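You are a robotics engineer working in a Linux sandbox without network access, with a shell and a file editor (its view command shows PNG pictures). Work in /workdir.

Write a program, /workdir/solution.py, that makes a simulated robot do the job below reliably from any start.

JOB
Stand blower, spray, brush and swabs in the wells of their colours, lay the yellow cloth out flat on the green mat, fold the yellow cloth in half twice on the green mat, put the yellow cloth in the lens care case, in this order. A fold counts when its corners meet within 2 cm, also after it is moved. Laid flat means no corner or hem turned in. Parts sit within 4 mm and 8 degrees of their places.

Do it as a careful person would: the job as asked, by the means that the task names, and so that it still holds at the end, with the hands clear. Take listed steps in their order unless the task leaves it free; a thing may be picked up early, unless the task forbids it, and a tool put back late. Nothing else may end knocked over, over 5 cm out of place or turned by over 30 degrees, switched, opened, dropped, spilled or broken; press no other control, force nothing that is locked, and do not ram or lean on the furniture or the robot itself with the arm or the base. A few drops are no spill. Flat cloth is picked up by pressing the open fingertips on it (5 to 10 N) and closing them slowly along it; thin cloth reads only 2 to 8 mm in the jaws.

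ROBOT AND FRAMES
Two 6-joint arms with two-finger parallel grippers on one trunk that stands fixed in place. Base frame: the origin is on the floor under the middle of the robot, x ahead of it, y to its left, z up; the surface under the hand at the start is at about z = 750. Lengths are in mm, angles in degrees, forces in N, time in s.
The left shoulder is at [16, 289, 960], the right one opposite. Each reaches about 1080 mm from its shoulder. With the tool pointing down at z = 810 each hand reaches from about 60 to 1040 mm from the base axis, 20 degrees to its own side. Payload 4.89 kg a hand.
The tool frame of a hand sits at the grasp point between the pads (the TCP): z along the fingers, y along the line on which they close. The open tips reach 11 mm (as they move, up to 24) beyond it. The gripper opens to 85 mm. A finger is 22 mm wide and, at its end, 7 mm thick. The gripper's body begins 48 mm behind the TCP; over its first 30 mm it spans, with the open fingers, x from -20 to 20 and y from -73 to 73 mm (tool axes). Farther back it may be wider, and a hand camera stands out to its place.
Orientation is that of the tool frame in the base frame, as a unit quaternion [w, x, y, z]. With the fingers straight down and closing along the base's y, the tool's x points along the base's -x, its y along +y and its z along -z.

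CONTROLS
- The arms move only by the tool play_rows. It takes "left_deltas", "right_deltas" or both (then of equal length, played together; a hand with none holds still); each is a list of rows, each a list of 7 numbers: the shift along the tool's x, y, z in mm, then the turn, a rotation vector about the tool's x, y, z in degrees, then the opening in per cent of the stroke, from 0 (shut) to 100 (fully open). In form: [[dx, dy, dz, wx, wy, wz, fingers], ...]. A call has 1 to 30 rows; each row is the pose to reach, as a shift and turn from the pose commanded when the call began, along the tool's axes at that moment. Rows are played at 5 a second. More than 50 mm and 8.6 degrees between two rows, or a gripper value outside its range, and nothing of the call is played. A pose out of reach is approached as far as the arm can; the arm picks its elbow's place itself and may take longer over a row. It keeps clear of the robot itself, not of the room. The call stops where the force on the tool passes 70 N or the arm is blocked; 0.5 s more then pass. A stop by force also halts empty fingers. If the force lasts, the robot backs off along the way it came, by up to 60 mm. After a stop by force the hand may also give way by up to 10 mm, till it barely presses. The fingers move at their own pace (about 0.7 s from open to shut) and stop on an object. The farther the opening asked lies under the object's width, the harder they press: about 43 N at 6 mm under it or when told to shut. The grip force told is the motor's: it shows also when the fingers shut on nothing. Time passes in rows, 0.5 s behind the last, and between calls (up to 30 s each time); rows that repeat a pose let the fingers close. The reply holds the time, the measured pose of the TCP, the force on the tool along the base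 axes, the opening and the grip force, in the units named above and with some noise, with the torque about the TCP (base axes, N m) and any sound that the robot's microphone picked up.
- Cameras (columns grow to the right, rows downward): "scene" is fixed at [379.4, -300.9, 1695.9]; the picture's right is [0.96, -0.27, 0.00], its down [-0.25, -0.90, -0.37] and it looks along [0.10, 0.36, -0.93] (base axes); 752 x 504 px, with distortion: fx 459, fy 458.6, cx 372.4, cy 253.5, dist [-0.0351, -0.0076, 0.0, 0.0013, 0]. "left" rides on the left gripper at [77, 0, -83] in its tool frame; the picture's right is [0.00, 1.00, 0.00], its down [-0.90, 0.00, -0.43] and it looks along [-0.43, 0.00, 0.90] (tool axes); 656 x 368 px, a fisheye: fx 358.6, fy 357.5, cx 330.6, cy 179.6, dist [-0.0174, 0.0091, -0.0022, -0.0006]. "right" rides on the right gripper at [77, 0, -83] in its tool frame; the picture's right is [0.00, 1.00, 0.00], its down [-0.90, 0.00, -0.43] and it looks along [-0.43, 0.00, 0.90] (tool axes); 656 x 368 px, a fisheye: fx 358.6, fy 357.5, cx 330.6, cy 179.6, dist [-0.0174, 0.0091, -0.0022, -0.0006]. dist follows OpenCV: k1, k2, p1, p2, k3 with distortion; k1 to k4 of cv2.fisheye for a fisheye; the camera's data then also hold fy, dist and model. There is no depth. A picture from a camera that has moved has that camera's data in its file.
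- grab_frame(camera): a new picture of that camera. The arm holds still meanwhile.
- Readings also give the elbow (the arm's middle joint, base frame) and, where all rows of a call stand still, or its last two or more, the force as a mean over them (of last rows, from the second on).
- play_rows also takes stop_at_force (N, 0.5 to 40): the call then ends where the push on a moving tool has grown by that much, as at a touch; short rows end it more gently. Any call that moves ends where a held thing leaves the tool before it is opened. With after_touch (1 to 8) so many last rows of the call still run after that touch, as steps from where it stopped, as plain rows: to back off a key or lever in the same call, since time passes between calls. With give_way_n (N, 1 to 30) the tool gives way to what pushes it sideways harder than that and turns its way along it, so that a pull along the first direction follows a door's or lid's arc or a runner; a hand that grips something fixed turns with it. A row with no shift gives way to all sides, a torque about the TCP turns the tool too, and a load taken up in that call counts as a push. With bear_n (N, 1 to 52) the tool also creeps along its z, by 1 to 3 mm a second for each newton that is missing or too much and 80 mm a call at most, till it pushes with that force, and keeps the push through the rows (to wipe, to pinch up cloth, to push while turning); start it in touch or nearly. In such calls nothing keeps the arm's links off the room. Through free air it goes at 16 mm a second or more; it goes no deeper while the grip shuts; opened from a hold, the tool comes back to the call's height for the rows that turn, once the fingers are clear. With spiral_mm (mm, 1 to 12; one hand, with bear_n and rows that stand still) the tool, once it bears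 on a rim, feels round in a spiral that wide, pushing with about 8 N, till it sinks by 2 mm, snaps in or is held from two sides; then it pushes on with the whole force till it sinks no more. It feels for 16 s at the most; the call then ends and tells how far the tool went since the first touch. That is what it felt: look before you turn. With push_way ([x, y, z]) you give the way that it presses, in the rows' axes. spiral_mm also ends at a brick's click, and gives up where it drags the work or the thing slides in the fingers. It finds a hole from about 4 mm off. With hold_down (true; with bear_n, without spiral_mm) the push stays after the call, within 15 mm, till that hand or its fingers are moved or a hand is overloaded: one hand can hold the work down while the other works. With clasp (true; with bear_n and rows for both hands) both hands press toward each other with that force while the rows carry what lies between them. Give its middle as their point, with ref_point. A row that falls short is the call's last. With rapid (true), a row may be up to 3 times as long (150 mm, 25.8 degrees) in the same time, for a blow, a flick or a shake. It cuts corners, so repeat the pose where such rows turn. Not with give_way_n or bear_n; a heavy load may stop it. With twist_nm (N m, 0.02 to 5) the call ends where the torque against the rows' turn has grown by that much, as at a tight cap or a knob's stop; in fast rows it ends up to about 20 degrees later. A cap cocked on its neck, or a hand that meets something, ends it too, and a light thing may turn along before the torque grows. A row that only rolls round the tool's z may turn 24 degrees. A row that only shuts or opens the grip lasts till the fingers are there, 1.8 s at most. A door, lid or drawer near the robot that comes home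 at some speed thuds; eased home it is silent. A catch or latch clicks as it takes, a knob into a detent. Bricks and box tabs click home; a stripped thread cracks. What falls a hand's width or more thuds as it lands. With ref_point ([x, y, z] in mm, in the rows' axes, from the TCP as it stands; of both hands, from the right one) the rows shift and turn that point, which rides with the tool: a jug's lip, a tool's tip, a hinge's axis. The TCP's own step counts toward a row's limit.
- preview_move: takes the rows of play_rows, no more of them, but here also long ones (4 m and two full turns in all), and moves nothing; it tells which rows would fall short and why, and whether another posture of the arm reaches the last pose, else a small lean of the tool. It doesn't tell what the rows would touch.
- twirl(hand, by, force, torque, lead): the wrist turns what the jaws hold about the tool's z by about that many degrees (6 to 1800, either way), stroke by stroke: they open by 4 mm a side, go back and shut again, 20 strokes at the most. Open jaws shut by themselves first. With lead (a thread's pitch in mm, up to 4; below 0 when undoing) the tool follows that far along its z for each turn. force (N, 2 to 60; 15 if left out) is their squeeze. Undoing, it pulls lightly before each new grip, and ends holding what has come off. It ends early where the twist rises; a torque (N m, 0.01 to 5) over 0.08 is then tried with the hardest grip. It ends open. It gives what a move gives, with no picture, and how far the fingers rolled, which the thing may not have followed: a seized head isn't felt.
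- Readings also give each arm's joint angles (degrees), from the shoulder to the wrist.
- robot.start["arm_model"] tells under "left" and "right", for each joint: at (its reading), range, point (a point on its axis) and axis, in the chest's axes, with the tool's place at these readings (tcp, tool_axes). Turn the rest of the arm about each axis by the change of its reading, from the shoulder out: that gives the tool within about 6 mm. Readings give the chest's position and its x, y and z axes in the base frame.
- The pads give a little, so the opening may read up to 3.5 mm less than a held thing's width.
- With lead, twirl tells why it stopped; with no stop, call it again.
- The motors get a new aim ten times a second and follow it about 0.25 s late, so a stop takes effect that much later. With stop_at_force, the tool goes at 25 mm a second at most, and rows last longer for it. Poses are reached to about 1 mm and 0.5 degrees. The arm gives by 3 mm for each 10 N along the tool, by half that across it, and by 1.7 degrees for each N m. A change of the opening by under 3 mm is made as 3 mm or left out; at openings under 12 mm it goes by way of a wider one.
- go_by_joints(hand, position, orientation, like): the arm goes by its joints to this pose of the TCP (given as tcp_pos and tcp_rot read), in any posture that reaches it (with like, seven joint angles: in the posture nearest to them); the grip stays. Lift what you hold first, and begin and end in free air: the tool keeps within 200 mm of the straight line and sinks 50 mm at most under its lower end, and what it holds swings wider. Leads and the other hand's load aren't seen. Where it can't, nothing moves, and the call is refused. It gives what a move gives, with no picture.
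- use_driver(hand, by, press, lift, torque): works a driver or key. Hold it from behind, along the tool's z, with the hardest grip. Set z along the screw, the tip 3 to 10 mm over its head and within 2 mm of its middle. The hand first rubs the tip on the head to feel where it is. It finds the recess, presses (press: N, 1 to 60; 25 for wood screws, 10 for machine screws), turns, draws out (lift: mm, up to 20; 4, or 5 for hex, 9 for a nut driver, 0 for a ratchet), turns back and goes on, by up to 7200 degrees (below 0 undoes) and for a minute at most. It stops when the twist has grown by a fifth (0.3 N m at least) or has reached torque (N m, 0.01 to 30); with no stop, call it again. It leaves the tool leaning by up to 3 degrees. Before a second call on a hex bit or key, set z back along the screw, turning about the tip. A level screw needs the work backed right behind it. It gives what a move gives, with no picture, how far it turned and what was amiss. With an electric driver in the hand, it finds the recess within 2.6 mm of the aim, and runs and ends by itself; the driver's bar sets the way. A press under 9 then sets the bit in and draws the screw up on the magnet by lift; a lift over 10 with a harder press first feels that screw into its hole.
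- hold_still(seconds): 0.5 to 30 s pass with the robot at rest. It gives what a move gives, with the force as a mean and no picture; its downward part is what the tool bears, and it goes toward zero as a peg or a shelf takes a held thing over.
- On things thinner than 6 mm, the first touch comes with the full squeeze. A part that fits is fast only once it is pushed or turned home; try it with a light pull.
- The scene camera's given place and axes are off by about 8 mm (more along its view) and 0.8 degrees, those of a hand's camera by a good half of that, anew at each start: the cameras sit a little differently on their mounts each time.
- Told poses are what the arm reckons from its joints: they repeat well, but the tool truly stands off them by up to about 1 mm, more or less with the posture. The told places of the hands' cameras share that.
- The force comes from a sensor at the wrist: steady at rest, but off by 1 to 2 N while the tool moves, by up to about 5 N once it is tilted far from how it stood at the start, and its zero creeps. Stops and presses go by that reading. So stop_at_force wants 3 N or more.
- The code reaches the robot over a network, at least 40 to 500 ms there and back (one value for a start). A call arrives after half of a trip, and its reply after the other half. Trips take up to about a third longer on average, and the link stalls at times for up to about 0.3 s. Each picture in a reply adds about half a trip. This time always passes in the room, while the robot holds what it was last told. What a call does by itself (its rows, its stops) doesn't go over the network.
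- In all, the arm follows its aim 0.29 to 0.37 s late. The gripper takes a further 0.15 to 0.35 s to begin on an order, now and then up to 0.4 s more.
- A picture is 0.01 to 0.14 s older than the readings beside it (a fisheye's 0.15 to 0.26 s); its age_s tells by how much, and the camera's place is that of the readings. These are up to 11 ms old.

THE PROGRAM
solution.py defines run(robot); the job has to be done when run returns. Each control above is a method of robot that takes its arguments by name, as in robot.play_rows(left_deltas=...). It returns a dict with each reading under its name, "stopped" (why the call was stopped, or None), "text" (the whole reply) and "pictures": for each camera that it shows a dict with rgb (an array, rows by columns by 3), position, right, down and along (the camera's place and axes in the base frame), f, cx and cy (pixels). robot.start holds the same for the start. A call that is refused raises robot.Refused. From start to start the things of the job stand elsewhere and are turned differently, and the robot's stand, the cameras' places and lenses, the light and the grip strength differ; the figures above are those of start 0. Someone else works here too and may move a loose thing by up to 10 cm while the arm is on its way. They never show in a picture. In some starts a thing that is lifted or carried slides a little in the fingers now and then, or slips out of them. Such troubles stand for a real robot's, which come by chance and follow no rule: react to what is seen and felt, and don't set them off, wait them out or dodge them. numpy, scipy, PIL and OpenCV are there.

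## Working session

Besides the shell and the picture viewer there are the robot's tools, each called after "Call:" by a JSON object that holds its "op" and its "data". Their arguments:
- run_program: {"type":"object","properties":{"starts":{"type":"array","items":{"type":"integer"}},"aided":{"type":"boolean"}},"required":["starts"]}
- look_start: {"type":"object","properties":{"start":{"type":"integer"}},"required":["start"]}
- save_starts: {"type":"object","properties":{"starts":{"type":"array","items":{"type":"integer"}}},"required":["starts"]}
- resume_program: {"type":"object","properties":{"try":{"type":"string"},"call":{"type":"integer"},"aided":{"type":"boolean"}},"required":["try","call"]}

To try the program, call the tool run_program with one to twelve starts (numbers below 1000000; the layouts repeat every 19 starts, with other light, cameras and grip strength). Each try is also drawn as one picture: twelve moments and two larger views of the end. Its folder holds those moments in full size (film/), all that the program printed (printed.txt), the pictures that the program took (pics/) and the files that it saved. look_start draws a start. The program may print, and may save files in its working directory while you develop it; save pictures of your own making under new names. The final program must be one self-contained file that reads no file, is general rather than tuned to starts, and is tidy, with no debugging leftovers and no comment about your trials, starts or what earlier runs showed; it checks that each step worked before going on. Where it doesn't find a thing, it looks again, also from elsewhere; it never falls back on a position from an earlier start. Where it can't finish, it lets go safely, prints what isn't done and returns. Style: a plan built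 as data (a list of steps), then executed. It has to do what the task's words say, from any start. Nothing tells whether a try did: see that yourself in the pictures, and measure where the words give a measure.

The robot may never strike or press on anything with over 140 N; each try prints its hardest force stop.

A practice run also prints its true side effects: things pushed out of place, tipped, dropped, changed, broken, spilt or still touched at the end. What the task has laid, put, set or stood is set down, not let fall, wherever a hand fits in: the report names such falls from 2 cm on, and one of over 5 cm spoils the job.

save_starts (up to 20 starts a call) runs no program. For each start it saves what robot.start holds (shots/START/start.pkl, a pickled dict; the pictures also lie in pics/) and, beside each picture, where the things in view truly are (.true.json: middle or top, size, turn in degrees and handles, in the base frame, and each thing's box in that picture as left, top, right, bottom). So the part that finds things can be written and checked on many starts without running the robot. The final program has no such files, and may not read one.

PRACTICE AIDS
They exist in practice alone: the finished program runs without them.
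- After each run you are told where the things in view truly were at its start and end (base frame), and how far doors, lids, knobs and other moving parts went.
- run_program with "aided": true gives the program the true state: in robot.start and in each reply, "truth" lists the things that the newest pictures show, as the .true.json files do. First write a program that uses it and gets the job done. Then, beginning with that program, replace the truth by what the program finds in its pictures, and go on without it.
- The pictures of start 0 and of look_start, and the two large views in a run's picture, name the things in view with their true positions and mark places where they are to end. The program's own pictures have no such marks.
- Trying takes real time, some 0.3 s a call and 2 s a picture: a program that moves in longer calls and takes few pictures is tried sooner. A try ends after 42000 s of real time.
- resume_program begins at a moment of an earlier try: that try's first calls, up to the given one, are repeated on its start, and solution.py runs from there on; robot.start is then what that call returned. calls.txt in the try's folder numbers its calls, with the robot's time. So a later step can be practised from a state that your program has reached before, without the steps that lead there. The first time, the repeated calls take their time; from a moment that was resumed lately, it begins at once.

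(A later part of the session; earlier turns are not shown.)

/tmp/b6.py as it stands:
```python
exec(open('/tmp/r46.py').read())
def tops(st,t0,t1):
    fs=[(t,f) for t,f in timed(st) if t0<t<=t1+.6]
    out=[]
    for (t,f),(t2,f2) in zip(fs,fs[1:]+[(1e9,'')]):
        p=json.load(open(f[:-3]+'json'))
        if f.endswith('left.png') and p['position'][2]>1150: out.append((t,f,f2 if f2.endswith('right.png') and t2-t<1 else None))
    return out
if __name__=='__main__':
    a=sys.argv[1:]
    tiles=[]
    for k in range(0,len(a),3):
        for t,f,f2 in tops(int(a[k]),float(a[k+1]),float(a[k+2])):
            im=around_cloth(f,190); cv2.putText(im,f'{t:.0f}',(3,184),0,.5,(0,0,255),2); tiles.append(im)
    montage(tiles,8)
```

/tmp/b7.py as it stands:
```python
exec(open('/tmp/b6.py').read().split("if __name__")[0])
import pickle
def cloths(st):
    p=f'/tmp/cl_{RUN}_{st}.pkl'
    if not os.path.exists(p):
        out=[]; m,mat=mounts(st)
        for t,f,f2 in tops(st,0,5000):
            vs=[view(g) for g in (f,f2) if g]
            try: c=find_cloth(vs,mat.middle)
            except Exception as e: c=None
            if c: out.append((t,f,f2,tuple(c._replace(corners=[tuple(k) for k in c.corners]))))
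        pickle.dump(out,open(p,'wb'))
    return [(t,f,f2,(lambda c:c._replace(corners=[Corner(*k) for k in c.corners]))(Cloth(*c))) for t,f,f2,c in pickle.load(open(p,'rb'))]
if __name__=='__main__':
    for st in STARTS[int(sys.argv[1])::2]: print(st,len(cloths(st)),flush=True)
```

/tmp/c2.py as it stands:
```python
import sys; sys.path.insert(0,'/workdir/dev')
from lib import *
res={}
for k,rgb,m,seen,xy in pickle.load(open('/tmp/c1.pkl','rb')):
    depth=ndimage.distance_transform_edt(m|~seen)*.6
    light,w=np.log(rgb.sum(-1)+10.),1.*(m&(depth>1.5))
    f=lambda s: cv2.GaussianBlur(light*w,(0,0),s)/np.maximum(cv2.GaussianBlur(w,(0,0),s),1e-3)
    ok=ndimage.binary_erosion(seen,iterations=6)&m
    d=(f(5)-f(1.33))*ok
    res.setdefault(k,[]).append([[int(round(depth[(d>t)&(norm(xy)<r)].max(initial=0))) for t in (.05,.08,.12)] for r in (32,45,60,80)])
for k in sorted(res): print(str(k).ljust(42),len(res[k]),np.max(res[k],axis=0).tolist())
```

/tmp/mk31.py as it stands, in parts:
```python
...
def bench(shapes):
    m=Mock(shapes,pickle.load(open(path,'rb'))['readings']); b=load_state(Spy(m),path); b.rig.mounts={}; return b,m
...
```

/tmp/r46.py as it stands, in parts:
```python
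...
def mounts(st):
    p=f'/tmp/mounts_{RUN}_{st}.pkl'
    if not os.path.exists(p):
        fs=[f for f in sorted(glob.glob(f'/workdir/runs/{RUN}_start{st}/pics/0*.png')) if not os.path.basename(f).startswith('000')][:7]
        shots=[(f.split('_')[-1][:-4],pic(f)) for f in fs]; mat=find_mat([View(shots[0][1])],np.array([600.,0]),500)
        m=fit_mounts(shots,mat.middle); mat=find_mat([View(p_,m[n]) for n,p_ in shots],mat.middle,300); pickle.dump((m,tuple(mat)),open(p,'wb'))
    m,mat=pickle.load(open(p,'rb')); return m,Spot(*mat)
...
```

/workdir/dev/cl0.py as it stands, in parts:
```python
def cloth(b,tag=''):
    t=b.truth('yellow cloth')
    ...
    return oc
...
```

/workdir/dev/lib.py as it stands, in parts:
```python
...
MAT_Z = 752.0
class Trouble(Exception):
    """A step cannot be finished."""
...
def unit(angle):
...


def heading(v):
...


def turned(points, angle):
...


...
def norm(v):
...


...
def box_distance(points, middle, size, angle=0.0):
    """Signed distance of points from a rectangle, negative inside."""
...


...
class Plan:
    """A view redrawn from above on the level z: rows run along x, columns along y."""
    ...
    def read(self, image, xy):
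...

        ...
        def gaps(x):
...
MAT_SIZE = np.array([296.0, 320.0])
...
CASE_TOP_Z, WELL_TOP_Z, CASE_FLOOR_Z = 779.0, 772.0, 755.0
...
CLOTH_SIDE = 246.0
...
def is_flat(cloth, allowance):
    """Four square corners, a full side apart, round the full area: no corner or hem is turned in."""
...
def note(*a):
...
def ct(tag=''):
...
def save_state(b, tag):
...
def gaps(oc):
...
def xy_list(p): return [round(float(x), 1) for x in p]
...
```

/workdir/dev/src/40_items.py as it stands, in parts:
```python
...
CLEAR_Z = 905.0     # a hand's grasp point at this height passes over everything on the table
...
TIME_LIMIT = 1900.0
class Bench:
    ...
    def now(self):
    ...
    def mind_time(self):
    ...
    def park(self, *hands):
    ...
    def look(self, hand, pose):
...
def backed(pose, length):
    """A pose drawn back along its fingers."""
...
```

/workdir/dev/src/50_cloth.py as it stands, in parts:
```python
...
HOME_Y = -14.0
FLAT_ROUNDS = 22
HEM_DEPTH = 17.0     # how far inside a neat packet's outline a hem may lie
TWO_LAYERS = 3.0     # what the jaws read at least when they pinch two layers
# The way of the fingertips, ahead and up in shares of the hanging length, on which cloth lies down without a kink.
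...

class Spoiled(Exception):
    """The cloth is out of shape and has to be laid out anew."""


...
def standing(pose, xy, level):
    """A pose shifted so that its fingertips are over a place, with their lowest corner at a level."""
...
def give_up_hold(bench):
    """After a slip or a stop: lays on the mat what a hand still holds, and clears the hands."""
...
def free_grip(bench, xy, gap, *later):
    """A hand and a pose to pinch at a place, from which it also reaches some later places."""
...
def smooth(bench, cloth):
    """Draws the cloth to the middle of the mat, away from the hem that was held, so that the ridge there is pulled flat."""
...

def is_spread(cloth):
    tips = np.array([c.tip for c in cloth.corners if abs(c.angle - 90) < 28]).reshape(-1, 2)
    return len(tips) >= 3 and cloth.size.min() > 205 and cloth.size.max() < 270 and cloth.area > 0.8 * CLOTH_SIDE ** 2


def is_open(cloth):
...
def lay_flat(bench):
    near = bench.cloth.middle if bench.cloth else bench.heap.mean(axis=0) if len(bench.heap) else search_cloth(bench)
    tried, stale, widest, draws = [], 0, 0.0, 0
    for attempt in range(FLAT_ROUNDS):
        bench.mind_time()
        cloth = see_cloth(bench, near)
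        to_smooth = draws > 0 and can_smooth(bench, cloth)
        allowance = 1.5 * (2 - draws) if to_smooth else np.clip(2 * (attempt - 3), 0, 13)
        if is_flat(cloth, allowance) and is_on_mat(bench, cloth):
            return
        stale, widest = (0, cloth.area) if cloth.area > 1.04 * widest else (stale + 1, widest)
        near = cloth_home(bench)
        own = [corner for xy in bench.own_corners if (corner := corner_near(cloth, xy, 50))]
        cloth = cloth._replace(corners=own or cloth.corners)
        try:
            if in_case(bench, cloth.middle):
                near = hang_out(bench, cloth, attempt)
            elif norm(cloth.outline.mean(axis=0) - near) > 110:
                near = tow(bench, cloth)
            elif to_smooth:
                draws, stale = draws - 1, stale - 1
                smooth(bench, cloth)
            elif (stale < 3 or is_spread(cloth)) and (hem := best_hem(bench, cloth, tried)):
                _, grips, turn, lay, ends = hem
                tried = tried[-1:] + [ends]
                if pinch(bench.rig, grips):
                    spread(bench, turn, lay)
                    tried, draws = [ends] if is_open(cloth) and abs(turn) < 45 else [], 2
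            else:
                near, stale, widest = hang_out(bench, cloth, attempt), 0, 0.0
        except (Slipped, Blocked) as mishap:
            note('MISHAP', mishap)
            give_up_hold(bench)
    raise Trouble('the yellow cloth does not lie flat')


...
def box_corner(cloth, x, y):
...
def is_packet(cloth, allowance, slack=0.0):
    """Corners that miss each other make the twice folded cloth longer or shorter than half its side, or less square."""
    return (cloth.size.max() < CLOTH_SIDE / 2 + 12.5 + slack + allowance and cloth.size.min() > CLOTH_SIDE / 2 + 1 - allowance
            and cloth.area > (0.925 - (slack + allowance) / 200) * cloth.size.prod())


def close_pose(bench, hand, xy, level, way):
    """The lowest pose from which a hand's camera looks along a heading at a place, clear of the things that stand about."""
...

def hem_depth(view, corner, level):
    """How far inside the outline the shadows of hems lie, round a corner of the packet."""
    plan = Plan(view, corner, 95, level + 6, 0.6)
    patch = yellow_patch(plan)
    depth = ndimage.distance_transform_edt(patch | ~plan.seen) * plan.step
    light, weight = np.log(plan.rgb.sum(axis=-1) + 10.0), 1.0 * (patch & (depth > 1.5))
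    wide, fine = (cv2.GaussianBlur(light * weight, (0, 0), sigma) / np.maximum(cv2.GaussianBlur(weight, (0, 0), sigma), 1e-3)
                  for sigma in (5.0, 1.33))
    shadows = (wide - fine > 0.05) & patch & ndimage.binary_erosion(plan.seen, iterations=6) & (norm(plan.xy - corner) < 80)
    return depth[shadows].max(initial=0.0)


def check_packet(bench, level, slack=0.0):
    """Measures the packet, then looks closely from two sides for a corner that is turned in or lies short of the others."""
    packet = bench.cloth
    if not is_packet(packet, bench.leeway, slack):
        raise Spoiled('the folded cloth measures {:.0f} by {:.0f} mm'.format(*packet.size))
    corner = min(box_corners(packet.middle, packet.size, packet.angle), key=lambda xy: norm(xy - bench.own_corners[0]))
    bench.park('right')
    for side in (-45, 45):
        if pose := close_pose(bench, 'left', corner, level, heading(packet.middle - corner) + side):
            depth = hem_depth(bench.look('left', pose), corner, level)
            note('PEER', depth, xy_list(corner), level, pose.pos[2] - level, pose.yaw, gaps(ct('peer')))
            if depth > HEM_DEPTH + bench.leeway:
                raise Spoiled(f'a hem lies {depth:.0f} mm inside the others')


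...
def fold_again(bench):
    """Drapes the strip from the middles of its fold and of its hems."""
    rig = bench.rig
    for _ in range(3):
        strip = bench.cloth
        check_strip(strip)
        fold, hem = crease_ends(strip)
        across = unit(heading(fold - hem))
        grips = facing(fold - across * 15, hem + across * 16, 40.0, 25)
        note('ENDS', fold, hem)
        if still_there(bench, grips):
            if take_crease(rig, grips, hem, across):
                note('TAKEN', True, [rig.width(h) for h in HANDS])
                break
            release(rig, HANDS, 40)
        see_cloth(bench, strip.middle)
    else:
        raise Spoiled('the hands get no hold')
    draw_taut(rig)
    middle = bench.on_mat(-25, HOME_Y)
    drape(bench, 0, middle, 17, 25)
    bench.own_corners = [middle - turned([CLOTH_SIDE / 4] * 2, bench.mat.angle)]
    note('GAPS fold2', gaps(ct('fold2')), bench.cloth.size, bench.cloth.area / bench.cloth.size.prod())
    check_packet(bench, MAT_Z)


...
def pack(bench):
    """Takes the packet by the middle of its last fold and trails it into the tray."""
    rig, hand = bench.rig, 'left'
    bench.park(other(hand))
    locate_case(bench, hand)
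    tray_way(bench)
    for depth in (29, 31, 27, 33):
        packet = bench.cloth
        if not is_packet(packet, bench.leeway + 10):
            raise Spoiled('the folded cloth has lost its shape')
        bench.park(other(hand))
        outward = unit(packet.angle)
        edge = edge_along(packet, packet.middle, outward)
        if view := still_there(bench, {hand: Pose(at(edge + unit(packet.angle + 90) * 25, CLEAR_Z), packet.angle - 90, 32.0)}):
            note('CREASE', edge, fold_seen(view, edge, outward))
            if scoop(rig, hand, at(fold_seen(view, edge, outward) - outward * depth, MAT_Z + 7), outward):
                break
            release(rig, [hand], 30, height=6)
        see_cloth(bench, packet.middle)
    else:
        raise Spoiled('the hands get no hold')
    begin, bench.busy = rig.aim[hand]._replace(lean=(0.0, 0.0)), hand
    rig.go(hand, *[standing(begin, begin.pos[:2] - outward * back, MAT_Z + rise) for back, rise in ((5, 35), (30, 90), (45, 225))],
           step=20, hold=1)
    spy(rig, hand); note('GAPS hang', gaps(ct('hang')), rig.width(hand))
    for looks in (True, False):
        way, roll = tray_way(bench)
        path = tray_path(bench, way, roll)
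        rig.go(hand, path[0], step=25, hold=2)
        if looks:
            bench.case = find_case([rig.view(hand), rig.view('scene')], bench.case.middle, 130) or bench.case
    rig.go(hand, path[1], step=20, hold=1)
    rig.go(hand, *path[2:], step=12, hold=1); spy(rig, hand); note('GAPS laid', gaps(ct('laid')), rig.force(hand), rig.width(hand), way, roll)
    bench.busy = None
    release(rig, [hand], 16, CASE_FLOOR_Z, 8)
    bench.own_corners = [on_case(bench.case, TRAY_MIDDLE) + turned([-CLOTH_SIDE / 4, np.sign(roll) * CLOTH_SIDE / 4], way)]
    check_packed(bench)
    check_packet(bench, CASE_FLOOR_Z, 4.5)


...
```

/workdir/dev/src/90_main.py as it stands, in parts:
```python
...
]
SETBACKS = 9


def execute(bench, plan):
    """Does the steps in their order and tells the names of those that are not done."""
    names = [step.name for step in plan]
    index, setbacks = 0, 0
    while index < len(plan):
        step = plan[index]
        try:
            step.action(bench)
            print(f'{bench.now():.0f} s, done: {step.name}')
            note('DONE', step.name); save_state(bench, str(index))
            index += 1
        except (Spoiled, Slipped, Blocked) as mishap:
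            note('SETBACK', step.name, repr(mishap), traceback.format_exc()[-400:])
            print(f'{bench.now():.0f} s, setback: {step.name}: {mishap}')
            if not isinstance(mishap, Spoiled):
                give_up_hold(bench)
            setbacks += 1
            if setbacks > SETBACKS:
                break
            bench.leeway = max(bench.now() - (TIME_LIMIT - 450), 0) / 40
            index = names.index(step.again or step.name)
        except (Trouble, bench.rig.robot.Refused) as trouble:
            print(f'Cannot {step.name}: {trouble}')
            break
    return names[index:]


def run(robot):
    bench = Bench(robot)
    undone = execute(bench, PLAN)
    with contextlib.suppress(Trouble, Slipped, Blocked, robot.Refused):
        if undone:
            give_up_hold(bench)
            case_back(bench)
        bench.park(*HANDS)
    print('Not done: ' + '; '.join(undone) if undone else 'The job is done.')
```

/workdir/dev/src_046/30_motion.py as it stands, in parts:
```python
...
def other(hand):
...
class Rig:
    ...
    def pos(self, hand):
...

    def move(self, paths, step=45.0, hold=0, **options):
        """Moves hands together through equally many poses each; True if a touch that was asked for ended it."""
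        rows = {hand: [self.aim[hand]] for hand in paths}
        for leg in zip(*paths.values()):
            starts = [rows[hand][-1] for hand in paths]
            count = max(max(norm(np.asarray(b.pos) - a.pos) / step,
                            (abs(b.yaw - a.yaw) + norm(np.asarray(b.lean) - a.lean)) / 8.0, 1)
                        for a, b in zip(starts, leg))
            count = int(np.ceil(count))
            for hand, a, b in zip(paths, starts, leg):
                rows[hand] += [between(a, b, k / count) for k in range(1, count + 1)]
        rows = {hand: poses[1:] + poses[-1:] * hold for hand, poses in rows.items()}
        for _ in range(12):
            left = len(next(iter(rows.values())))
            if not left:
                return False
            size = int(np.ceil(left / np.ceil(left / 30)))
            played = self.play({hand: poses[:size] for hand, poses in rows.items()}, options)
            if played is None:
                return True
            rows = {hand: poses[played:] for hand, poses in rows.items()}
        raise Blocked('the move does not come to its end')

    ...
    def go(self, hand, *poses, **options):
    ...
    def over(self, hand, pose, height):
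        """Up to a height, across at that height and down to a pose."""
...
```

```bash
cd /workdir/dev; grep -n "def hand_clearance" -A14 src/40_items.py; grep -n "def backed" -A5 src/*.py; grep -n "def clear_hands" -A18 src/40_items.py; grep -n "def obstacles" -A14 src/40_items.py; grep -n "bear_n" src/40_items.py; grep -n "leeway\|TIME_LIMIT\|mind_time" src/*.py; cat /tmp/mk31.py | head -60; cat mk.sh
```

```text
141:def hand_clearance(bench, xy, yaw, but=None):
142-    """The room between a low hand (fingers, knuckles and camera) and the things that stand about."""
143-    room = [min(box_distance(place, xy, (34, 136), yaw), box_distance(place, xy - unit(yaw) * 70, (50, 40), yaw) + 25) - radius
144-            for place, radius, _ in obstacles(bench, but)]
145-    return min(room, default=100.0)
146-
147-
148-# Balls round the gripper and its camera, in the tool's axes: x, y, z, radius.
149-HAND_BALLS = np.array([(0, 25, -10, 14), (0, -25, -10, 14), (0, 48, -58, 24), (0, -48, -58, 24),
150-                       (0, 0, -105, 48), (0, 0, -165, 48), (77, 0, -92, 32)], float)
151-
152-
153-def hand_room(bench, pose):
154-    """The room between a hand in any pose and the things that stand about."""
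155-    balls = pose.pos + rotation(pose).apply(HAND_BALLS[:, :3])
src/40_items.py:196:def backed(pose, length):
src/40_items.py-197-    """A pose drawn back along its fingers."""
src/40_items.py-198-    return pose._replace(pos=pose.pos - rotation(pose).apply([0, 0, length]))
src/40_items.py-199-
src/40_items.py-200-
src/40_items.py-201-def seize(bench, hand, item, grip):
421:def clear_hands(bench):
422-    """After a mishap: opens the hands where they are and draws them back, up and apart."""
423-    rig, bench.busy = bench.rig, None
424-    for hand in HANDS:
425-        rig.sync(hand)
426-        for move in (lambda: rig.changed(hand, gap=min(rig.width(hand) + 30, OPEN)), lambda: backed(rig.aim[hand], 40),
427-                     lambda: rig.changed(hand, pos=rig.aim[hand].pos + [0, OUTWARD[hand] * 25, 60])):
428-            with contextlib.suppress(Slipped, Blocked):
429-                rig.go(hand, move(), step=20, hold=1)
430-
431-
432-# ---------------------------------------------------------------- fallen items
433-
434-def sight_item(bench, item, near=None):
435-    """How an item lies or stands, from two close views of each patch of its colour in turn."""
436-    if near is None:
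437-        views = bench.overview()
438-        bench.case = find_case(views, bench.case.middle, 130) or bench.case
439-        places = paint_places(views, item, bench.case, bench.mat.middle)
133:def obstacles(bench, but=None):
134-    """Places, radii and top heights of what stands about."""
135-    things = [(bench.loose[i.name], i.width / 2, TABLE_Z + item_height(i))
136-              for i in ITEMS if i.name in bench.loose and i is not but]
137-    things += [(on_case(bench.case, i.well), i.width / 2, CASE_FLOOR_Z + item_height(i)) for i in bench.stood]
138-    return things
139-
140-
141-def hand_clearance(bench, xy, yaw, but=None):
142-    """The room between a low hand (fingers, knuckles and camera) and the things that stand about."""
143-    room = [min(box_distance(place, xy, (34, 136), yaw), box_distance(place, xy - unit(yaw) * 70, (50, 40), yaw) + 25) - radius
144-            for place, radius, _ in obstacles(bench, but)]
145-    return min(room, default=100.0)
146-
147-
330:    rig.go(hand, rig.aim[hand], hold=2, bear_n=9, spiral_mm=5)
499:        rig.go(hand, rig.changed(hand, pos=rig.aim[hand].pos + at(unit(way) * length, 0)), step=4, hold=1, bear_n=3)
src/40_items.py:7:TIME_LIMIT = 1900.0
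src/40_items.py:26:        self.leeway = 0.0   # by how much the folded cloth may be larger than a neat one
src/40_items.py:32:    def mind_time(self):
src/40_items.py:33:        if self.now() > TIME_LIMIT:
src/40_items.py:382:        bench.mind_time()
src/50_cloth.py:322:        bench.mind_time()
src/50_cloth.py:415:    if not is_packet(packet, bench.leeway, slack):
src/50_cloth.py:423:            if depth > HEM_DEPTH + bench.leeway:
src/50_cloth.py:645:        if not is_packet(packet, bench.leeway + 10):
src/50_cloth.py:685:    if not (inside and is_packet(packet, bench.leeway + 10)):
src/90_main.py:43:            bench.leeway = max(bench.now() - (TIME_LIMIT - 450), 0) / 40
import sys; sys.argv=['x','176']; sys.path.insert(0,'/workdir/dev')
from mock import *
import shutil
exec(open('/workdir/dev/e31.py').read(), lib.__dict__)
path='/workdir/runs/007_start64/state_room.pkl'
def bench(shapes):
    m=Mock(shapes,pickle.load(open(path,'rb'))['readings']); b=load_state(Spy(m),path); b.rig.mounts={}; return b,m
lib.locate_case=lambda bench,hand,view=None: bench.case
lib.find_case=lambda *a: None
lib.TWO_LAYERS=1.5
def stage(f,shapes,pushes=(),tag=''):
    b,m=bench(shapes); pushes=list(pushes); di=lib.smooth
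    def d(*a): di(*a); m.shapes=pushes.pop(0)
    lib.smooth=d
    if f is not lay_flat: see_cloth(b,shapes[0].mean(0))
    f(b); lib.smooth=di; save_state(b,'x'); print('done',f.__name__,round(DEV['t']),end='; '); shutil.copy('log.txt',f'log_{f.__name__}{tag}.txt'); return b
stage(lay_flat,[rec('007_start64/v117'),rec('007_start49/v161'),box_corners([564,2],[232,246],2)],[[box_corners([545,2],[246,246],1)]])
stage(fold_once,[box_corners([545,2],[246,246],1),box_corners([545,6],[128,246],35)])
stage(fold_again,[box_corners([545,6],[128,246],35),box_corners([520,-4],[126,126],1)])
b,m=bench([0]); tray=on_case(b.case,TRAY_MIDDLE)
b=stage(pack,[box_corners([520,-4],[126,126],1)]+[box_corners(tray,[126,126],b.case.angle)])
hang_out(b,b.cloth,0); print('hang ok')
#!/bin/bash
cd /workdir/dev; cat src/*.py devhooks.py > lib.py
if [ $# -gt 0 ]; then cat lib.py "$@" > ../solution.py; fi
```

```bash
cd /workdir; sed -i 's/res.setdefault(k,\[\]).append(.*/res.setdefault(k,[]).append([int(round(depth[(d>a+b*norm(xy))\&(norm(xy)<80)].max(initial=0))) for a,b in ((.1,0),(.06,.0007),(.07,.0006),(.05,.001))])/' /tmp/c2.py; python3 /tmp/c2.py | awk '{print}' | grep -v "\[1[0-6], 1[0-6], 1[0-6], 1[0-6]\]\|\[[0-9], [0-9], [0-9], [0-9]\]"
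```

```text
(-1, '249 582 a hem lies 18', 755.0)       2 [17, 17, 17, 17]
(-1, '251 1040 a hem lies 20', 752.0)      1 [19, 20, 20, 20]
(-1, '251 1439 a hem lies 18', 755.0)      1 [17, 17, 17, 17]
(-1, '251 487 a hem lies 29', 752.0)       1 [20, 20, 20, 20]
(-1, '251 757 a hem lies 20', 752.0)       1 [20, 20, 20, 20]
(-1, '254 703 ok', 755.0)                  2 [16, 17, 16, 17]
(-1, '255 668 ok', 752.0)                  2 [9, 10, 10, 10]
(-1, '258 424 a hem lies 18', 752.0)       2 [18, 18, 18, 18]
(-1, '260 655 a hem lies 30', 755.0)       1 [26, 27, 26, 26]
(-1, '260 963 a hem lies 25', 752.0)       2 [25, 25, 25, 25]
(-1, '263 1107 a hem lies 22', 752.0)      1 [22, 23, 22, 23]
(-1, '263 485 a hem lies 39', 752.0)       2 [38, 38, 38, 38]
(17, '242', 755.0)                         2 [18, 18, 18, 18]
(17, '244', 752.0)                         2 [16, 17, 16, 17]
(19, '230', 755.0)                         2 [18, 18, 18, 18]
(22, '038_start201', 752)                  2 [21, 21, 21, 21]
(26, '038_start193', 752)                  2 [23, 23, 23, 23]
(30, '038_start191', 752)                  2 [23, 23, 23, 23]
(30, '041_start172', 752)                  2 [21, 21, 21, 21]
(34, '038_start199', 752)                  2 [25, 25, 25, 25]
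(37, '038_start206', 752)                  2 [17, 17, 17, 17]
(39, '038_start190', 752)                  2 [23, 23, 23, 23]
(61, '229', 755.0)                         2 [42, 42, 42, 42]
```

```bash
cd /workdir/dev; python3 - <<'E'
def sub(path, old, new):
    s=open(path).read(); assert s.count(old)==1,(path,old,s.count(old)); open(path,'w').write(s.replace(old,new))
M,I,C,X='src/30_motion.py','src/40_items.py','src/50_cloth.py','src/90_main.py'
# motion: rejoin the path smoothly after a stop
sub(M,'''    def move(self, paths, step=45.0, hold=0, **options):
        """Moves hands together through equally many poses each; True if a touch that was asked for ended it."""
        rows = {hand: [self.aim[hand]] for hand in paths}
''','''    def rows_along(self, paths, step):
        """Short steps from the commanded poses through equally many poses for each hand."""
        rows = {hand: [self.aim[hand]] for hand in paths}
''')
sub(M,'''            count = int(np.ceil(count))
''','''            count = int(np.ceil(count - 1e-6))
''')
sub(M,'''        rows = {hand: poses[1:] + poses[-1:] * hold for hand, poses in rows.items()}
''','''        return {hand: poses[1:] for hand, poses in rows.items()}

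    def move(self, paths, step=45.0, hold=0, **options):
        """Moves hands together along their paths; True if a touch that was asked for ended it."""
        rows = {hand: poses + poses[-1:] * hold for hand, poses in self.rows_along(paths, step).items()}
''')
sub(M,'''            rows = {hand: poses[played:] for hand, poses in rows.items()}
''','''            rows = self.rows_along({hand: poses[played:] for hand, poses in rows.items()}, step)
''')
sub(I,'TIME_LIMIT = 1900.0','TIME_LIMIT = 1150.0')
sub(I,'''    def mind_time(self):
        if self.now() > TIME_LIMIT:
''','''    def mind_time(self, needed=0.0):
        if self.now() + needed > TIME_LIMIT:
''')
# cloth
sub(C,'''FLAT_ROUNDS = 22
HEM_DEPTH = 17.0     # how far inside a neat packet's outline a hem may lie
''','''FLAT_ROUNDS = 32
''')
sub(C,'''

class Spoiled(Exception):''','''
# Where a packet lies, by how much it may be wider there, how far round its corner hems count and how far inside they may lie.
Bed = namedtuple('Bed', 'level slack reach depth')
ON_MAT, IN_TRAY = Bed(MAT_Z, 0.0, 45, 23.5), Bed(CASE_FLOOR_Z, 3.5, 80, 21.5)


class Spoiled(Exception):''')
sub(C,'''def is_spread(cloth):''','''def hems_meeting(cloth, x, y):
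    """Where the two hems by a corner of the cloth's rectangle would meet."""
    inside = turned(box_corner(cloth, x, y) - cloth.outline, -cloth.angle) * [x, y]
    insets = [np.median([0, *inside[(np.abs(inside[:, 1 - k] - 50) < 22) & (inside[:, k] < 45), k]]) for k in (0, 1)]
    return box_corner(cloth, x, y) - turned(np.multiply(insets, [x, y]), cloth.angle)


def curled_tips(bench, cloth):
    """Where those corners of an open cloth belong whose tips stand up; those at a ridge only once that is pulled flat."""
    share = cloth.area / CLOTH_SIDE ** 2
    if share < 0.92 or np.abs(cloth.size - CLOTH_SIDE).max() > 16:
        return []
    tips = [hems_meeting(cloth, x, y) for x in (-1, 1) for y in (-1, 1) if share > 0.965 or x != bench.ridge]
    return [tip for tip in tips if 8.5 < norm(cloth.outline - tip).min() < 26
            and box_distance(tip, bench.mat.middle, MAT_SIZE, bench.mat.angle) < 5]


def uncurl(bench, cloth, tip):
    """Strokes a curled tip outward, with shut fingers that pass just over the flat cloth."""
    rig, outward = bench.rig, unit(heading(tip - cloth.middle))
    hand, pose = free_grip(bench, tip, 0.0, tip - outward * 50)
    start, end = (standing(pose, tip + outward * ahead, MAT_Z + 4.5) for ahead in (-50, 8))
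    bench.park(other(hand))
    rig.go(hand, *rig.over(hand, backed(start, 45), CLEAR_Z), backed(start, 20), backed(start, 7), hold=1)
    rig.go(hand, start, start, end, backed(end, 25), step=7)


def is_spread(cloth):''')
sub(C,'''    tried, stale, widest, draws = [], 0, 0.0, 0
''','''    tried, stale, widest, draws, strokes = [], 0, 0.0, 0, 0
''')
sub(C,'''        allowance = 1.5 * (2 - draws) if to_smooth else np.clip(2 * (attempt - 3), 0, 13)
''','''        curled = curled_tips(bench, cloth) if strokes > 0 else []
        allowance = 1.5 * (2 - draws) if to_smooth or curled else np.clip(2 * (attempt - 3), 0, 13)
''')
sub(C,'''            elif to_smooth:
                draws, stale = draws - 1, stale - 1
                smooth(bench, cloth)
''','''            elif curled and not (to_smooth and draws == 2):
                strokes, stale = strokes - 1, stale - 1
                for tip in curled:
                    uncurl(bench, cloth, tip)
            elif to_smooth:
                draws, stale = draws - 1, stale - 1
                smooth(bench, cloth)
''')
sub(C,'''                    tried, draws = [ends] if is_open(cloth) and abs(turn) < 45 else [], 2
''','''                    tried, draws, strokes = [ends] if is_open(cloth) and abs(turn) < 45 else [], 2, 2
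''')
sub(C,'''    return (cloth.size.max() < CLOTH_SIDE / 2 + 12.5 + slack + allowance and cloth.size.min() > CLOTH_SIDE / 2 + 1 - allowance
            and cloth.area > (0.925 - (slack + allowance) / 200) * cloth.size.prod())
''','''    return (cloth.size.max() < CLOTH_SIDE / 2 + 14 + slack + allowance and cloth.size.min() > CLOTH_SIDE / 2 + 0.5 - allowance
            and cloth.area > (0.905 - allowance / 300) * cloth.size.prod())
''')
sub(C,'''def hem_depth(view, corner, level):
    """How far inside the outline the shadows of hems lie, round a corner of the packet."""
    plan = Plan(view, corner, 95, level + 6, 0.6)
''','''def hem_depth(view, corner, bed):
    """How far inside the outline the shadows of hems lie, round a corner of the packet."""
    plan = Plan(view, corner, 95, bed.level + 6, 0.6)
''')
sub(C,'''(wide - fine > 0.05) & patch & ndimage.binary_erosion(plan.seen, iterations=6) & (norm(plan.xy - corner) < 80)''',
      '''(wide - fine > 0.1) & patch & ndimage.binary_erosion(plan.seen, iterations=6) & (norm(plan.xy - corner) < bed.reach)''')
sub(C,'def check_packet(bench, level, slack=0.0):','def check_packet(bench, bed):')
sub(C,'if not is_packet(packet, bench.leeway, slack):','if not is_packet(packet, bench.leeway, bed.slack):')
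sub(C,'''close_pose(bench, 'left', corner, level, heading(packet.middle - corner) + side):
            depth = hem_depth(bench.look('left', pose), corner, level)
            note('PEER', depth, xy_list(corner), level, pose.pos[2] - level, pose.yaw, gaps(ct('peer')))
            if depth > HEM_DEPTH + bench.leeway:''','''close_pose(bench, 'left', corner, bed.level, heading(packet.middle - corner) + side):
            depth = hem_depth(bench.look('left', pose), corner, bed)
            note('PEER', depth, xy_list(corner), bed.level, pose.pos[2] - bed.level, pose.yaw, gaps(ct('peer')))
            if depth > bed.depth + bench.leeway:''')
sub(C,'check_packet(bench, MAT_Z)','check_packet(bench, ON_MAT)')
sub(C,'check_packet(bench, CASE_FLOOR_Z, 4.5)','check_packet(bench, IN_TRAY)')
sub(C,'''    for depth in (29, 31, 27, 33):
        packet = bench.cloth
        if not is_packet(packet, bench.leeway + 10):''','''    for depth in (29, 31, 27):
        packet = bench.cloth
        if not is_packet(packet, bench.leeway + 3):''')
sub(C,'''    rig.go(hand, *[standing(begin, begin.pos[:2] - outward * back, MAT_Z + rise) for back, rise in ((5, 35), (30, 90), (45, 225))],
           step=20, hold=1)
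''','''    lift = [standing(begin, begin.pos[:2] - outward * back, MAT_Z + rise) for back, rise in ((5, 35), (30, 90), (36, 145), (45, 225))]
    rig.go(hand, *lift[:3], step=10)
    rig.go(hand, lift[3], step=16, hold=1)
''')
sub(C,'if not (inside and is_packet(packet, bench.leeway + 10)):','if not (inside and is_packet(packet, bench.leeway + 8)):')
s=open(X).read(); a=s.index('SETBACKS = 9'); b=s.index('def run(robot):')
s=s[:a]+'''SETBACKS = 9
LAYING_OUT = 170.0     # the seconds that it takes at least to lay folded cloth out anew


def recover(bench, mishap, setbacks):
    """Frees the hands for another attempt; each further one is judged a little more mildly."""
    if not isinstance(mishap, Spoiled):
        give_up_hold(bench)
    if setbacks > SETBACKS:
        raise Trouble('it has gone wrong too often')
    bench.mind_time(LAYING_OUT)
    bench.leeway = min(max(setbacks - 2, 0), 3)


def execute(bench, plan):
    """Does the steps in their order and tells the names of those that are not done."""
    names, refused = [step.name for step in plan], bench.rig.robot.Refused
    index, setbacks = 0, itertools.count(1)
    try:
        while index < len(plan):
            step = plan[index]
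            try:
                step.action(bench)
                print(f'{bench.now():.0f} s, done: {step.name}')
                note('DONE', step.name); save_state(bench, str(index))
                index += 1
            except (Spoiled, Slipped, Blocked, refused) as mishap:
                note('SETBACK', step.name, repr(mishap), traceback.format_exc()[-400:])
                print(f'{bench.now():.0f} s, setback: {step.name}: {mishap}')
                recover(bench, mishap, next(setbacks))
                index = names.index(step.again or step.name)
    except (Trouble, refused) as trouble:
        print(f'Cannot {names[index]}: {trouble}')
    return names[index:]


'''+s[b:]
open(X,'w').write(s)
E
./mk.sh; python3 /tmp/mk31.py; grep -n "def box_distance" -A8 src/*.py; grep -n "def turned" -A5 src/*.py; grep -n "def make_room" -A30 src/40_items.py; grep -n "def case_back" -A16 src/40_items.py; grep -n "def check_items" -A22 src/40_items.py
```

```text
done lay_flat 88; done fold_once 36; done fold_again 61; done pack 56; hang ok
src/10_camera.py:58:def box_distance(points, middle, size, angle=0.0):
src/10_camera.py-59-    """Signed distance of points from a rectangle, negative inside."""
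src/10_camera.py-60-    q = np.abs(turned(np.asarray(points) - middle, -angle)) - np.asarray(size) / 2
src/10_camera.py-61-    return norm(np.maximum(q, 0)) + np.minimum(q.max(axis=-1), 0)
src/10_camera.py-62-
src/10_camera.py-63-
src/10_camera.py-64-# ---------------------------------------------------------------- cameras
src/10_camera.py-65-
src/10_camera.py-66-class View:
src/10_camera.py:36:def turned(points, angle):
src/10_camera.py-37-    c, s = unit(angle)
src/10_camera.py-38-    return np.asarray(points, float) @ np.array([[c, s], [-s, c]])
src/10_camera.py-39-
src/10_camera.py-40-
src/10_camera.py-41-def wrap(angle, near=0.0, period=360.0):
645:def make_room(bench):
646-    """Slides the case off the part of the mat that the cloth needs."""
647-    bench.park('right')
648-    view = bench.look_at('left', bench.case.middle + [30, 60], 1150)
649-    case = locate_case(bench, 'left', view)
650-    hinders, shift, turn = in_the_way(bench.mat, case) > 15, bench.case_drift[:2], bench.case_drift[2]
651-    if hinders or norm(shift) > 25 or abs(turn) > 15:
652-        bench.case_home, bench.case_drift = bench.case_home or Spot(case.middle - shift, case.angle - turn), np.zeros(3)
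653-    if hinders:
654-        views = [view, bench.look_at('left', case.middle + [60, 140], 1120, -70), bench.rig.view('scene')]
655-        goal = place_aside(bench.mat, case, views)
656-        note('shift', goal.middle - case.middle)
657-        slide_case(bench, goal)
658-
659-
660-def case_back(bench):
661-    if bench.case_home is not None:
662-        slide_case(bench, bench.case_home)
663-        bench.case_home = None
660:def case_back(bench):
661-    if bench.case_home is not None:
662-        slide_case(bench, bench.case_home)
663-        bench.case_home = None
407:def check_items(bench):
408-    """Stands again what no longer stands properly in its well."""
409-    bench.park('right')
410-    row = on_case(bench.case, (0, -60))
411-    view = bench.look('left', bench.within_reach('left', camera_over(row, 1080, bench.rig.yaws('left', row, bench.case.angle)[0], 80)))
412-    case = locate_case(bench, 'left', view)
413-    for item in list(bench.stood):
414-        if not stands_at(view, item, at(on_case(case, item.well), CASE_FLOOR_Z), case, 6.5):
415-            bench.park('right')
416-            if not stands_in_well(bench, 'left', item):
417-                bench.stood.remove(item)
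418-                stand_item(bench, item)
419-
420-
421-def clear_hands(bench):
422-    """After a mishap: opens the hands where they are and draws them back, up and apart."""
423-    rig, bench.busy = bench.rig, None
424-    for hand in HANDS:
425-        rig.sync(hand)
426-        for move in (lambda: rig.changed(hand, gap=min(rig.width(hand) + 30, OPEN)), lambda: backed(rig.aim[hand], 40),
427-                     lambda: rig.changed(hand, pos=rig.aim[hand].pos + [0, OUTWARD[hand] * 25, 60])):
428-            with contextlib.suppress(Slipped, Blocked):
429-                rig.go(hand, move(), step=20, hold=1)
```

```bash
cd /workdir/dev; cat mock.py | cut -c1-200; cat > /tmp/d1.py <<'E'
exec(open('/tmp/b7.py').read().split("if __name__=='__main__':\n    for st")[0])
import types,warnings; warnings.simplefilter('error')
n=0
for st in STARTS:
    b=types.SimpleNamespace(mat=mounts(st)[1],ridge=1); out=[]
    for t,f,f2,c in cloths(st):
        tips=curled_tips(b,c); n+=1
        if tips: out.append(f"{t:.0f}:{len(tips)}{'F' if is_flat(c,3) else ''}")
    print(st,' '.join(out))
print(n)
E
python3 /tmp/d1.py
```

```text
import sys, os; sys.path.insert(0,'/workdir'); sys.path.insert(0,'/workdir/dev')
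os.makedirs('/tmp/mock_start%s'%(sys.argv[1] if len(sys.argv)>1 else 0),exist_ok=True); os.chdir('/tmp/mock_start%s'%(sys.argv[1] if len(sys.argv)>1 else 0))
import lib; from lib import *
st=pickle.load(open('/workdir/shots/7/start.pkl','rb'))
CAM=np.array([[0,1,0],[-.9026,0,-.4305],[-.4305,0,.9026]]).T
class Mock:
    class Refused(Exception): pass
    def __init__(s,shapes,readings):
        s.start={**st,**readings}; s.r={k:v for k,v in s.start.items() if k!='pictures'}; s.shapes=shapes; s.t=0; s.held=False
    def pose(s,h):
        w,x,y,z=s.r[h+'_tcp_rot']; return np.array(s.r[h+'_tcp_pos'],float),Rot.from_quat([x,y,z,w])
    def play_rows(s,**k):
        stopped=None
        for h in HANDS:
            rows=k.get(h+'_deltas')
            if not rows: continue
            assert 1<=len(rows)<=30
            p,R=s.pose(h); last=(np.zeros(3),Rot.identity())
            if 'stop_at_force' in k: rows=rows[:max(len(rows)//5,1)]; stopped='touch'
            for r in rows:
                q=Rot.from_rotvec(r[3:6],degrees=True)
                assert norm(r[:3]-last[0])<=50 and np.degrees((last[1].inv()*q).magnitude())<=8.6,(r,last)
                last=(np.array(r[:3]),q)
            p=p+R.apply(last[0]); R=R*last[1]; g=rows[-1][6]*.85
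            if 'bear_n' in k: p[2]=777
            if p[2]<772: print('LOW',h,p)
            if g==0: s.held=True
            if g>0 and s.held and s.r[h+'_width']<3: s.held=False; s.shapes=s.shapes[1:] or s.shapes
            x,y,z,w=R.as_quat(); s.r.update({h+'_tcp_pos':p.tolist(),h+'_tcp_rot':[w,x,y,z],h+'_width':max(g,2.)})
        s.t+=len(k.get("left_deltas") or k["right_deltas"])*.2+.7
        return {**s.r,'stopped':stopped,'text':'','time_s':s.t}
    def grab_frame(s,camera):
        pic=dict(st['pictures'][camera])
        if camera!='scene':
            p,R=s.pose(camera); pic['position']=p+R.apply([77,0,-83]); A=R.as_matrix()@CAM
            pic['right'],pic['down'],pic['along']=A.T
        v=View(pic); H,W=v.rgb.shape[:2]; px=np.stack(np.meshgrid(np.arange(W),np.arange(H)),-1).reshape(-1,2)
        xy=v.on_level(px,754); im=np.zeros((H*W,3),np.uint8)+[110,50,35]
        im[box_distance(xy,[544,10],MAT_SIZE)<0]=[70,140,95]
        poly=s.shapes[0]
        if s.held and len(s.shapes)==3: poly=box_corners([545,55],[124,150],2)
        im=im.reshape(H,W,3).astype(np.uint8)
        if len(poly)==4: poly=np.concatenate([np.linspace(a,b,30) for a,b in zip(poly,np.roll(poly,-1,0))])
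        uv=v.project(np.column_stack([poly,np.full(len(poly),754)])); uv=uv[uv[:,0]>-999]
        if len(uv): cv2.fillPoly(im,[np.int32(uv*16)],(230,185,50),shift=4)
        pic['rgb']=im
        return {'pictures':{camera:pic},'time_s':s.t}
def rec(n):
    d=pickle.load(open(f'/workdir/runs/{n}_right.pkl','rb')); t=[x for x in d['truth'] if x['name']=='yellow cloth'][0]; m=[x for x in d['truth'] if x['name']=='green mat'][0]
    return find_cloth([View(d['pic'],d['mount'])],t['centre'][:2]).outline[::2]-m['top'][:2]+[544,10]
if __name__=='__main__':
    shapes=[rec('007_start64/v106'),rec('007_start64/v117'),rec('007_start49/v161'),rec('007_start73/v178'),rec('007_start64/v137')+[0,20],box_corners([545,5],[124,246],2),box_corners([545,66],[128,13
    path='/workdir/runs/007_start64/state_room.pkl'
    b=load_state(Spy(Mock(shapes,pickle.load(open(path,'rb'))['readings'])),path); b.rig.mounts={}
    lib.locate_case=lambda bench,hand,view=None: bench.case
    for f in (lay_flat,fold_once,fold_again,pack): f(b); print('done',f.__name__,DEV['t'])
    hang_out(b,b.cloth,0); b.cloth=see_cloth(b,b.cloth.middle); give_up_hold(b); print(search_cloth(b))
247 297:1 332:1 371:1 412:1 449:1 485:1 952:1 1427:1 1489:1 1530:1 1574:2 1617:1 1632:1 1645:1 1682:1 1704:1
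249 808:1 847:1 886:1 928:1 954:1 988:1 1028:1 1069:1 1211:2 1248:1 1283:1 1320:1
251 1687:1 1700:1
254 
255 445:1 460:1 475:1
258 901:1 915:2 928:2 966:1 999:1 1230:1 1243:1 1482:1 1520:1 1559:1 1597:1 1620:1 1692:1 1805:1
260 1096:1 1140:1 1176:2 1456:1 1504:1 1519:1 1532:1 1588:1
261 366:1 378:1 429:1
262 985:1 1422:1 1434:1 1446:1
263 352:1 996:1 1279:2 1313:1 1634:1 1646:1 1680:1
264 
265 359:1
356Exception ignored in: <_io.FileIO name='/tmp/mounts_046_247.pkl' mode='rb' closefd=True>
Traceback (most recent call last):
  File "<string>", line 19, in mounts
ResourceWarning: unclosed file <_io.BufferedReader name='/tmp/mounts_046_247.pkl'>
Exception ignored in: <_io.FileIO name='/tmp/cl_046_247.pkl' mode='rb' closefd=True>
Traceback (most recent call last):
  File "<string>", line 13, in cloths
ResourceWarning: unclosed file <_io.BufferedReader name='/tmp/cl_046_247.pkl'>
Exception ignored in: <_io.FileIO name='/tmp/mounts_046_249.pkl' mode='rb' closefd=True>
Traceback (most recent call last):
  File "<string>", line 19, in mounts
ResourceWarning: unclosed file <_io.BufferedReader name='/tmp/mounts_046_249.pkl'>
Exception ignored in: <_io.FileIO name='/tmp/cl_046_249.pkl' mode='rb' closefd=True>
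Traceback (most recent call last):
  File "<string>", line 13, in cloths
ResourceWarning: unclosed file <_io.BufferedReader name='/tmp/cl_046_249.pkl'>
Exception ignored in: <_io.FileIO name='/tmp/mounts_046_251.pkl' mode='rb' closefd=True>
Traceback (most recent call last):
  File "<string>", line 19, in mounts
ResourceWarning: unclosed file <_io.BufferedReader name='/tmp/mounts_046_251.pkl'>
Exception ignored in: <_io.FileIO name='/tmp/cl_046_251.pkl' mode='rb' closefd=True>
Traceback (most recent call last):
  File "<string>", line 13, in cloths
ResourceWarning: unclosed file <_io.BufferedReader name='/tmp/cl_046_251.pkl'>
Exception ignored in: <_io.FileIO name='/tmp/mounts_046_254.pkl' mode='rb' closefd=True>
Traceback (most recent call last):
  File "<string>", line 19, in mounts
ResourceWarning: unclosed file <_io.BufferedReader name='/tmp/mounts_046_254.pkl'>
Exception ignored in: <_io.FileIO name='/tmp/cl_046_254.pkl' mode='rb' closefd=True>
Traceback (most recent call last):
  File "<string>", line 13, in cloths
ResourceWarning: unclosed file <_io.BufferedReader name='/tmp/cl_046_254.pkl'>
Exception ignored in: <_io.FileIO name='/tmp/mounts_046_255.pkl' mode='rb' closefd=True>
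Traceback (most recent call last):
  File "<string>", line 19, in mounts
ResourceWarning: unclosed file <_io.BufferedReader name='/tmp/mounts_046_255.pkl'>
Exception ignored in: <_io.FileIO name='/tmp/cl_046_255.pkl' mode='rb' closefd=True>
Traceback (most recent call last):
  File "<string>", line 13, in cloths
ResourceWarning: unclosed file <_io.BufferedReader name='/tmp/cl_046_255.pkl'>
Exception ignored in: <_io.FileIO name='/tmp/mounts_046_258.pkl' mode='rb' closefd=True>
Traceback (most recent call last):
  File "<string>", line 19, in mounts
ResourceWarning: unclosed file <_io.BufferedReader name='/tmp/mounts_046_258.pkl'>
Exception ignored in: <_io.FileIO name='/tmp/cl_046_258.pkl' mode='rb' closefd=True>
Traceback (most recent call last):
  File "<string>", line 13, in cloths
ResourceWarning: unclosed file <_io.BufferedReader name='/tmp/cl_046_258.pkl'>
Exception ignored in: <_io.FileIO name='/tmp/mounts_046_260.pkl' mode='rb' closefd=True>
Traceback (most recent call last):
  File "<string>", line 19, in mounts
ResourceWarning: unclosed file <_io.BufferedReader name='/tmp/mounts_046_260.pkl'>
Exception ignored in: <_io.FileIO name='/tmp/cl_046_260.pkl' mode='rb' closefd=True>
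Traceback (most recent call last):
  File "<string>", line 13, in cloths
ResourceWarning: unclosed file <_io.BufferedReader name='/tmp/cl_046_260.pkl'>
Exception ignored in: <_io.FileIO name='/tmp/mounts_046_261.pkl' mode='rb' closefd=True>
Traceback (most recent call last):
  File "<string>", line 19, in mounts
ResourceWarning: unclosed file <_io.BufferedReader name='/tmp/mounts_046_261.pkl'>
Exception ignored in: <_io.FileIO name='/tmp/cl_046_261.pkl' mode='rb' closefd=True>
Traceback (most recent call last):
  File "<string>", line 13, in cloths
ResourceWarning: unclosed file <_io.BufferedReader name='/tmp/cl_046_261.pkl'>
Exception ignored in: <_io.FileIO name='/tmp/mounts_046_262.pkl' mode='rb' closefd=True>
Traceback (most recent call last):
  File "<string>", line 19, in mounts
ResourceWarning: unclosed file <_io.BufferedReader name='/tmp/mounts_046_262.pkl'>
Exception ignored in: <_io.FileIO name='/tmp/cl_046_262.pkl' mode='rb' closefd=True>
Traceback (most recent call last):
  File "<string>", line 13, in cloths
ResourceWarning: unclosed file <_io.BufferedReader name='/tmp/cl_046_262.pkl'>
Exception ignored in: <_io.FileIO name='/tmp/mounts_046_263.pkl' mode='rb' closefd=True>
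Traceback (most recent call last):
  File "<string>", line 19, in mounts
ResourceWarning: unclosed file <_io.BufferedReader name='/tmp/mounts_046_263.pkl'>
Exception ignored in: <_io.FileIO name='/tmp/cl_046_263.pkl' mode='rb' closefd=True>
Traceback (most recent call last):
  File "<string>", line 13, in cloths
ResourceWarning: unclosed file <_io.BufferedReader name='/tmp/cl_046_263.pkl'>
Exception ignored in: <_io.FileIO name='/tmp/mounts_046_264.pkl' mode='rb' closefd=True>
Traceback (most recent call last):
  File "<string>", line 19, in mounts
ResourceWarning: unclosed file <_io.BufferedReader name='/tmp/mounts_046_264.pkl'>
Exception ignored in: <_io.FileIO name='/tmp/cl_046_264.pkl' mode='rb' closefd=True>
Traceback (most recent call last):
  File "<string>", line 13, in cloths
ResourceWarning: unclosed file <_io.BufferedReader name='/tmp/cl_046_264.pkl'>
Exception ignored in: <_io.FileIO name='/tmp/mounts_046_265.pkl' mode='rb' closefd=True>
Traceback (most recent call last):
  File "<string>", line 19, in mounts
ResourceWarning: unclosed file <_io.BufferedReader name='/tmp/mounts_046_265.pkl'>
Exception ignored in: <_io.FileIO name='/tmp/cl_046_265.pkl' mode='rb' closefd=True>
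Traceback (most recent call last):
  File "<string>", line 13, in cloths
ResourceWarning: unclosed file <_io.BufferedReader name='/tmp/cl_046_265.pkl'>
```

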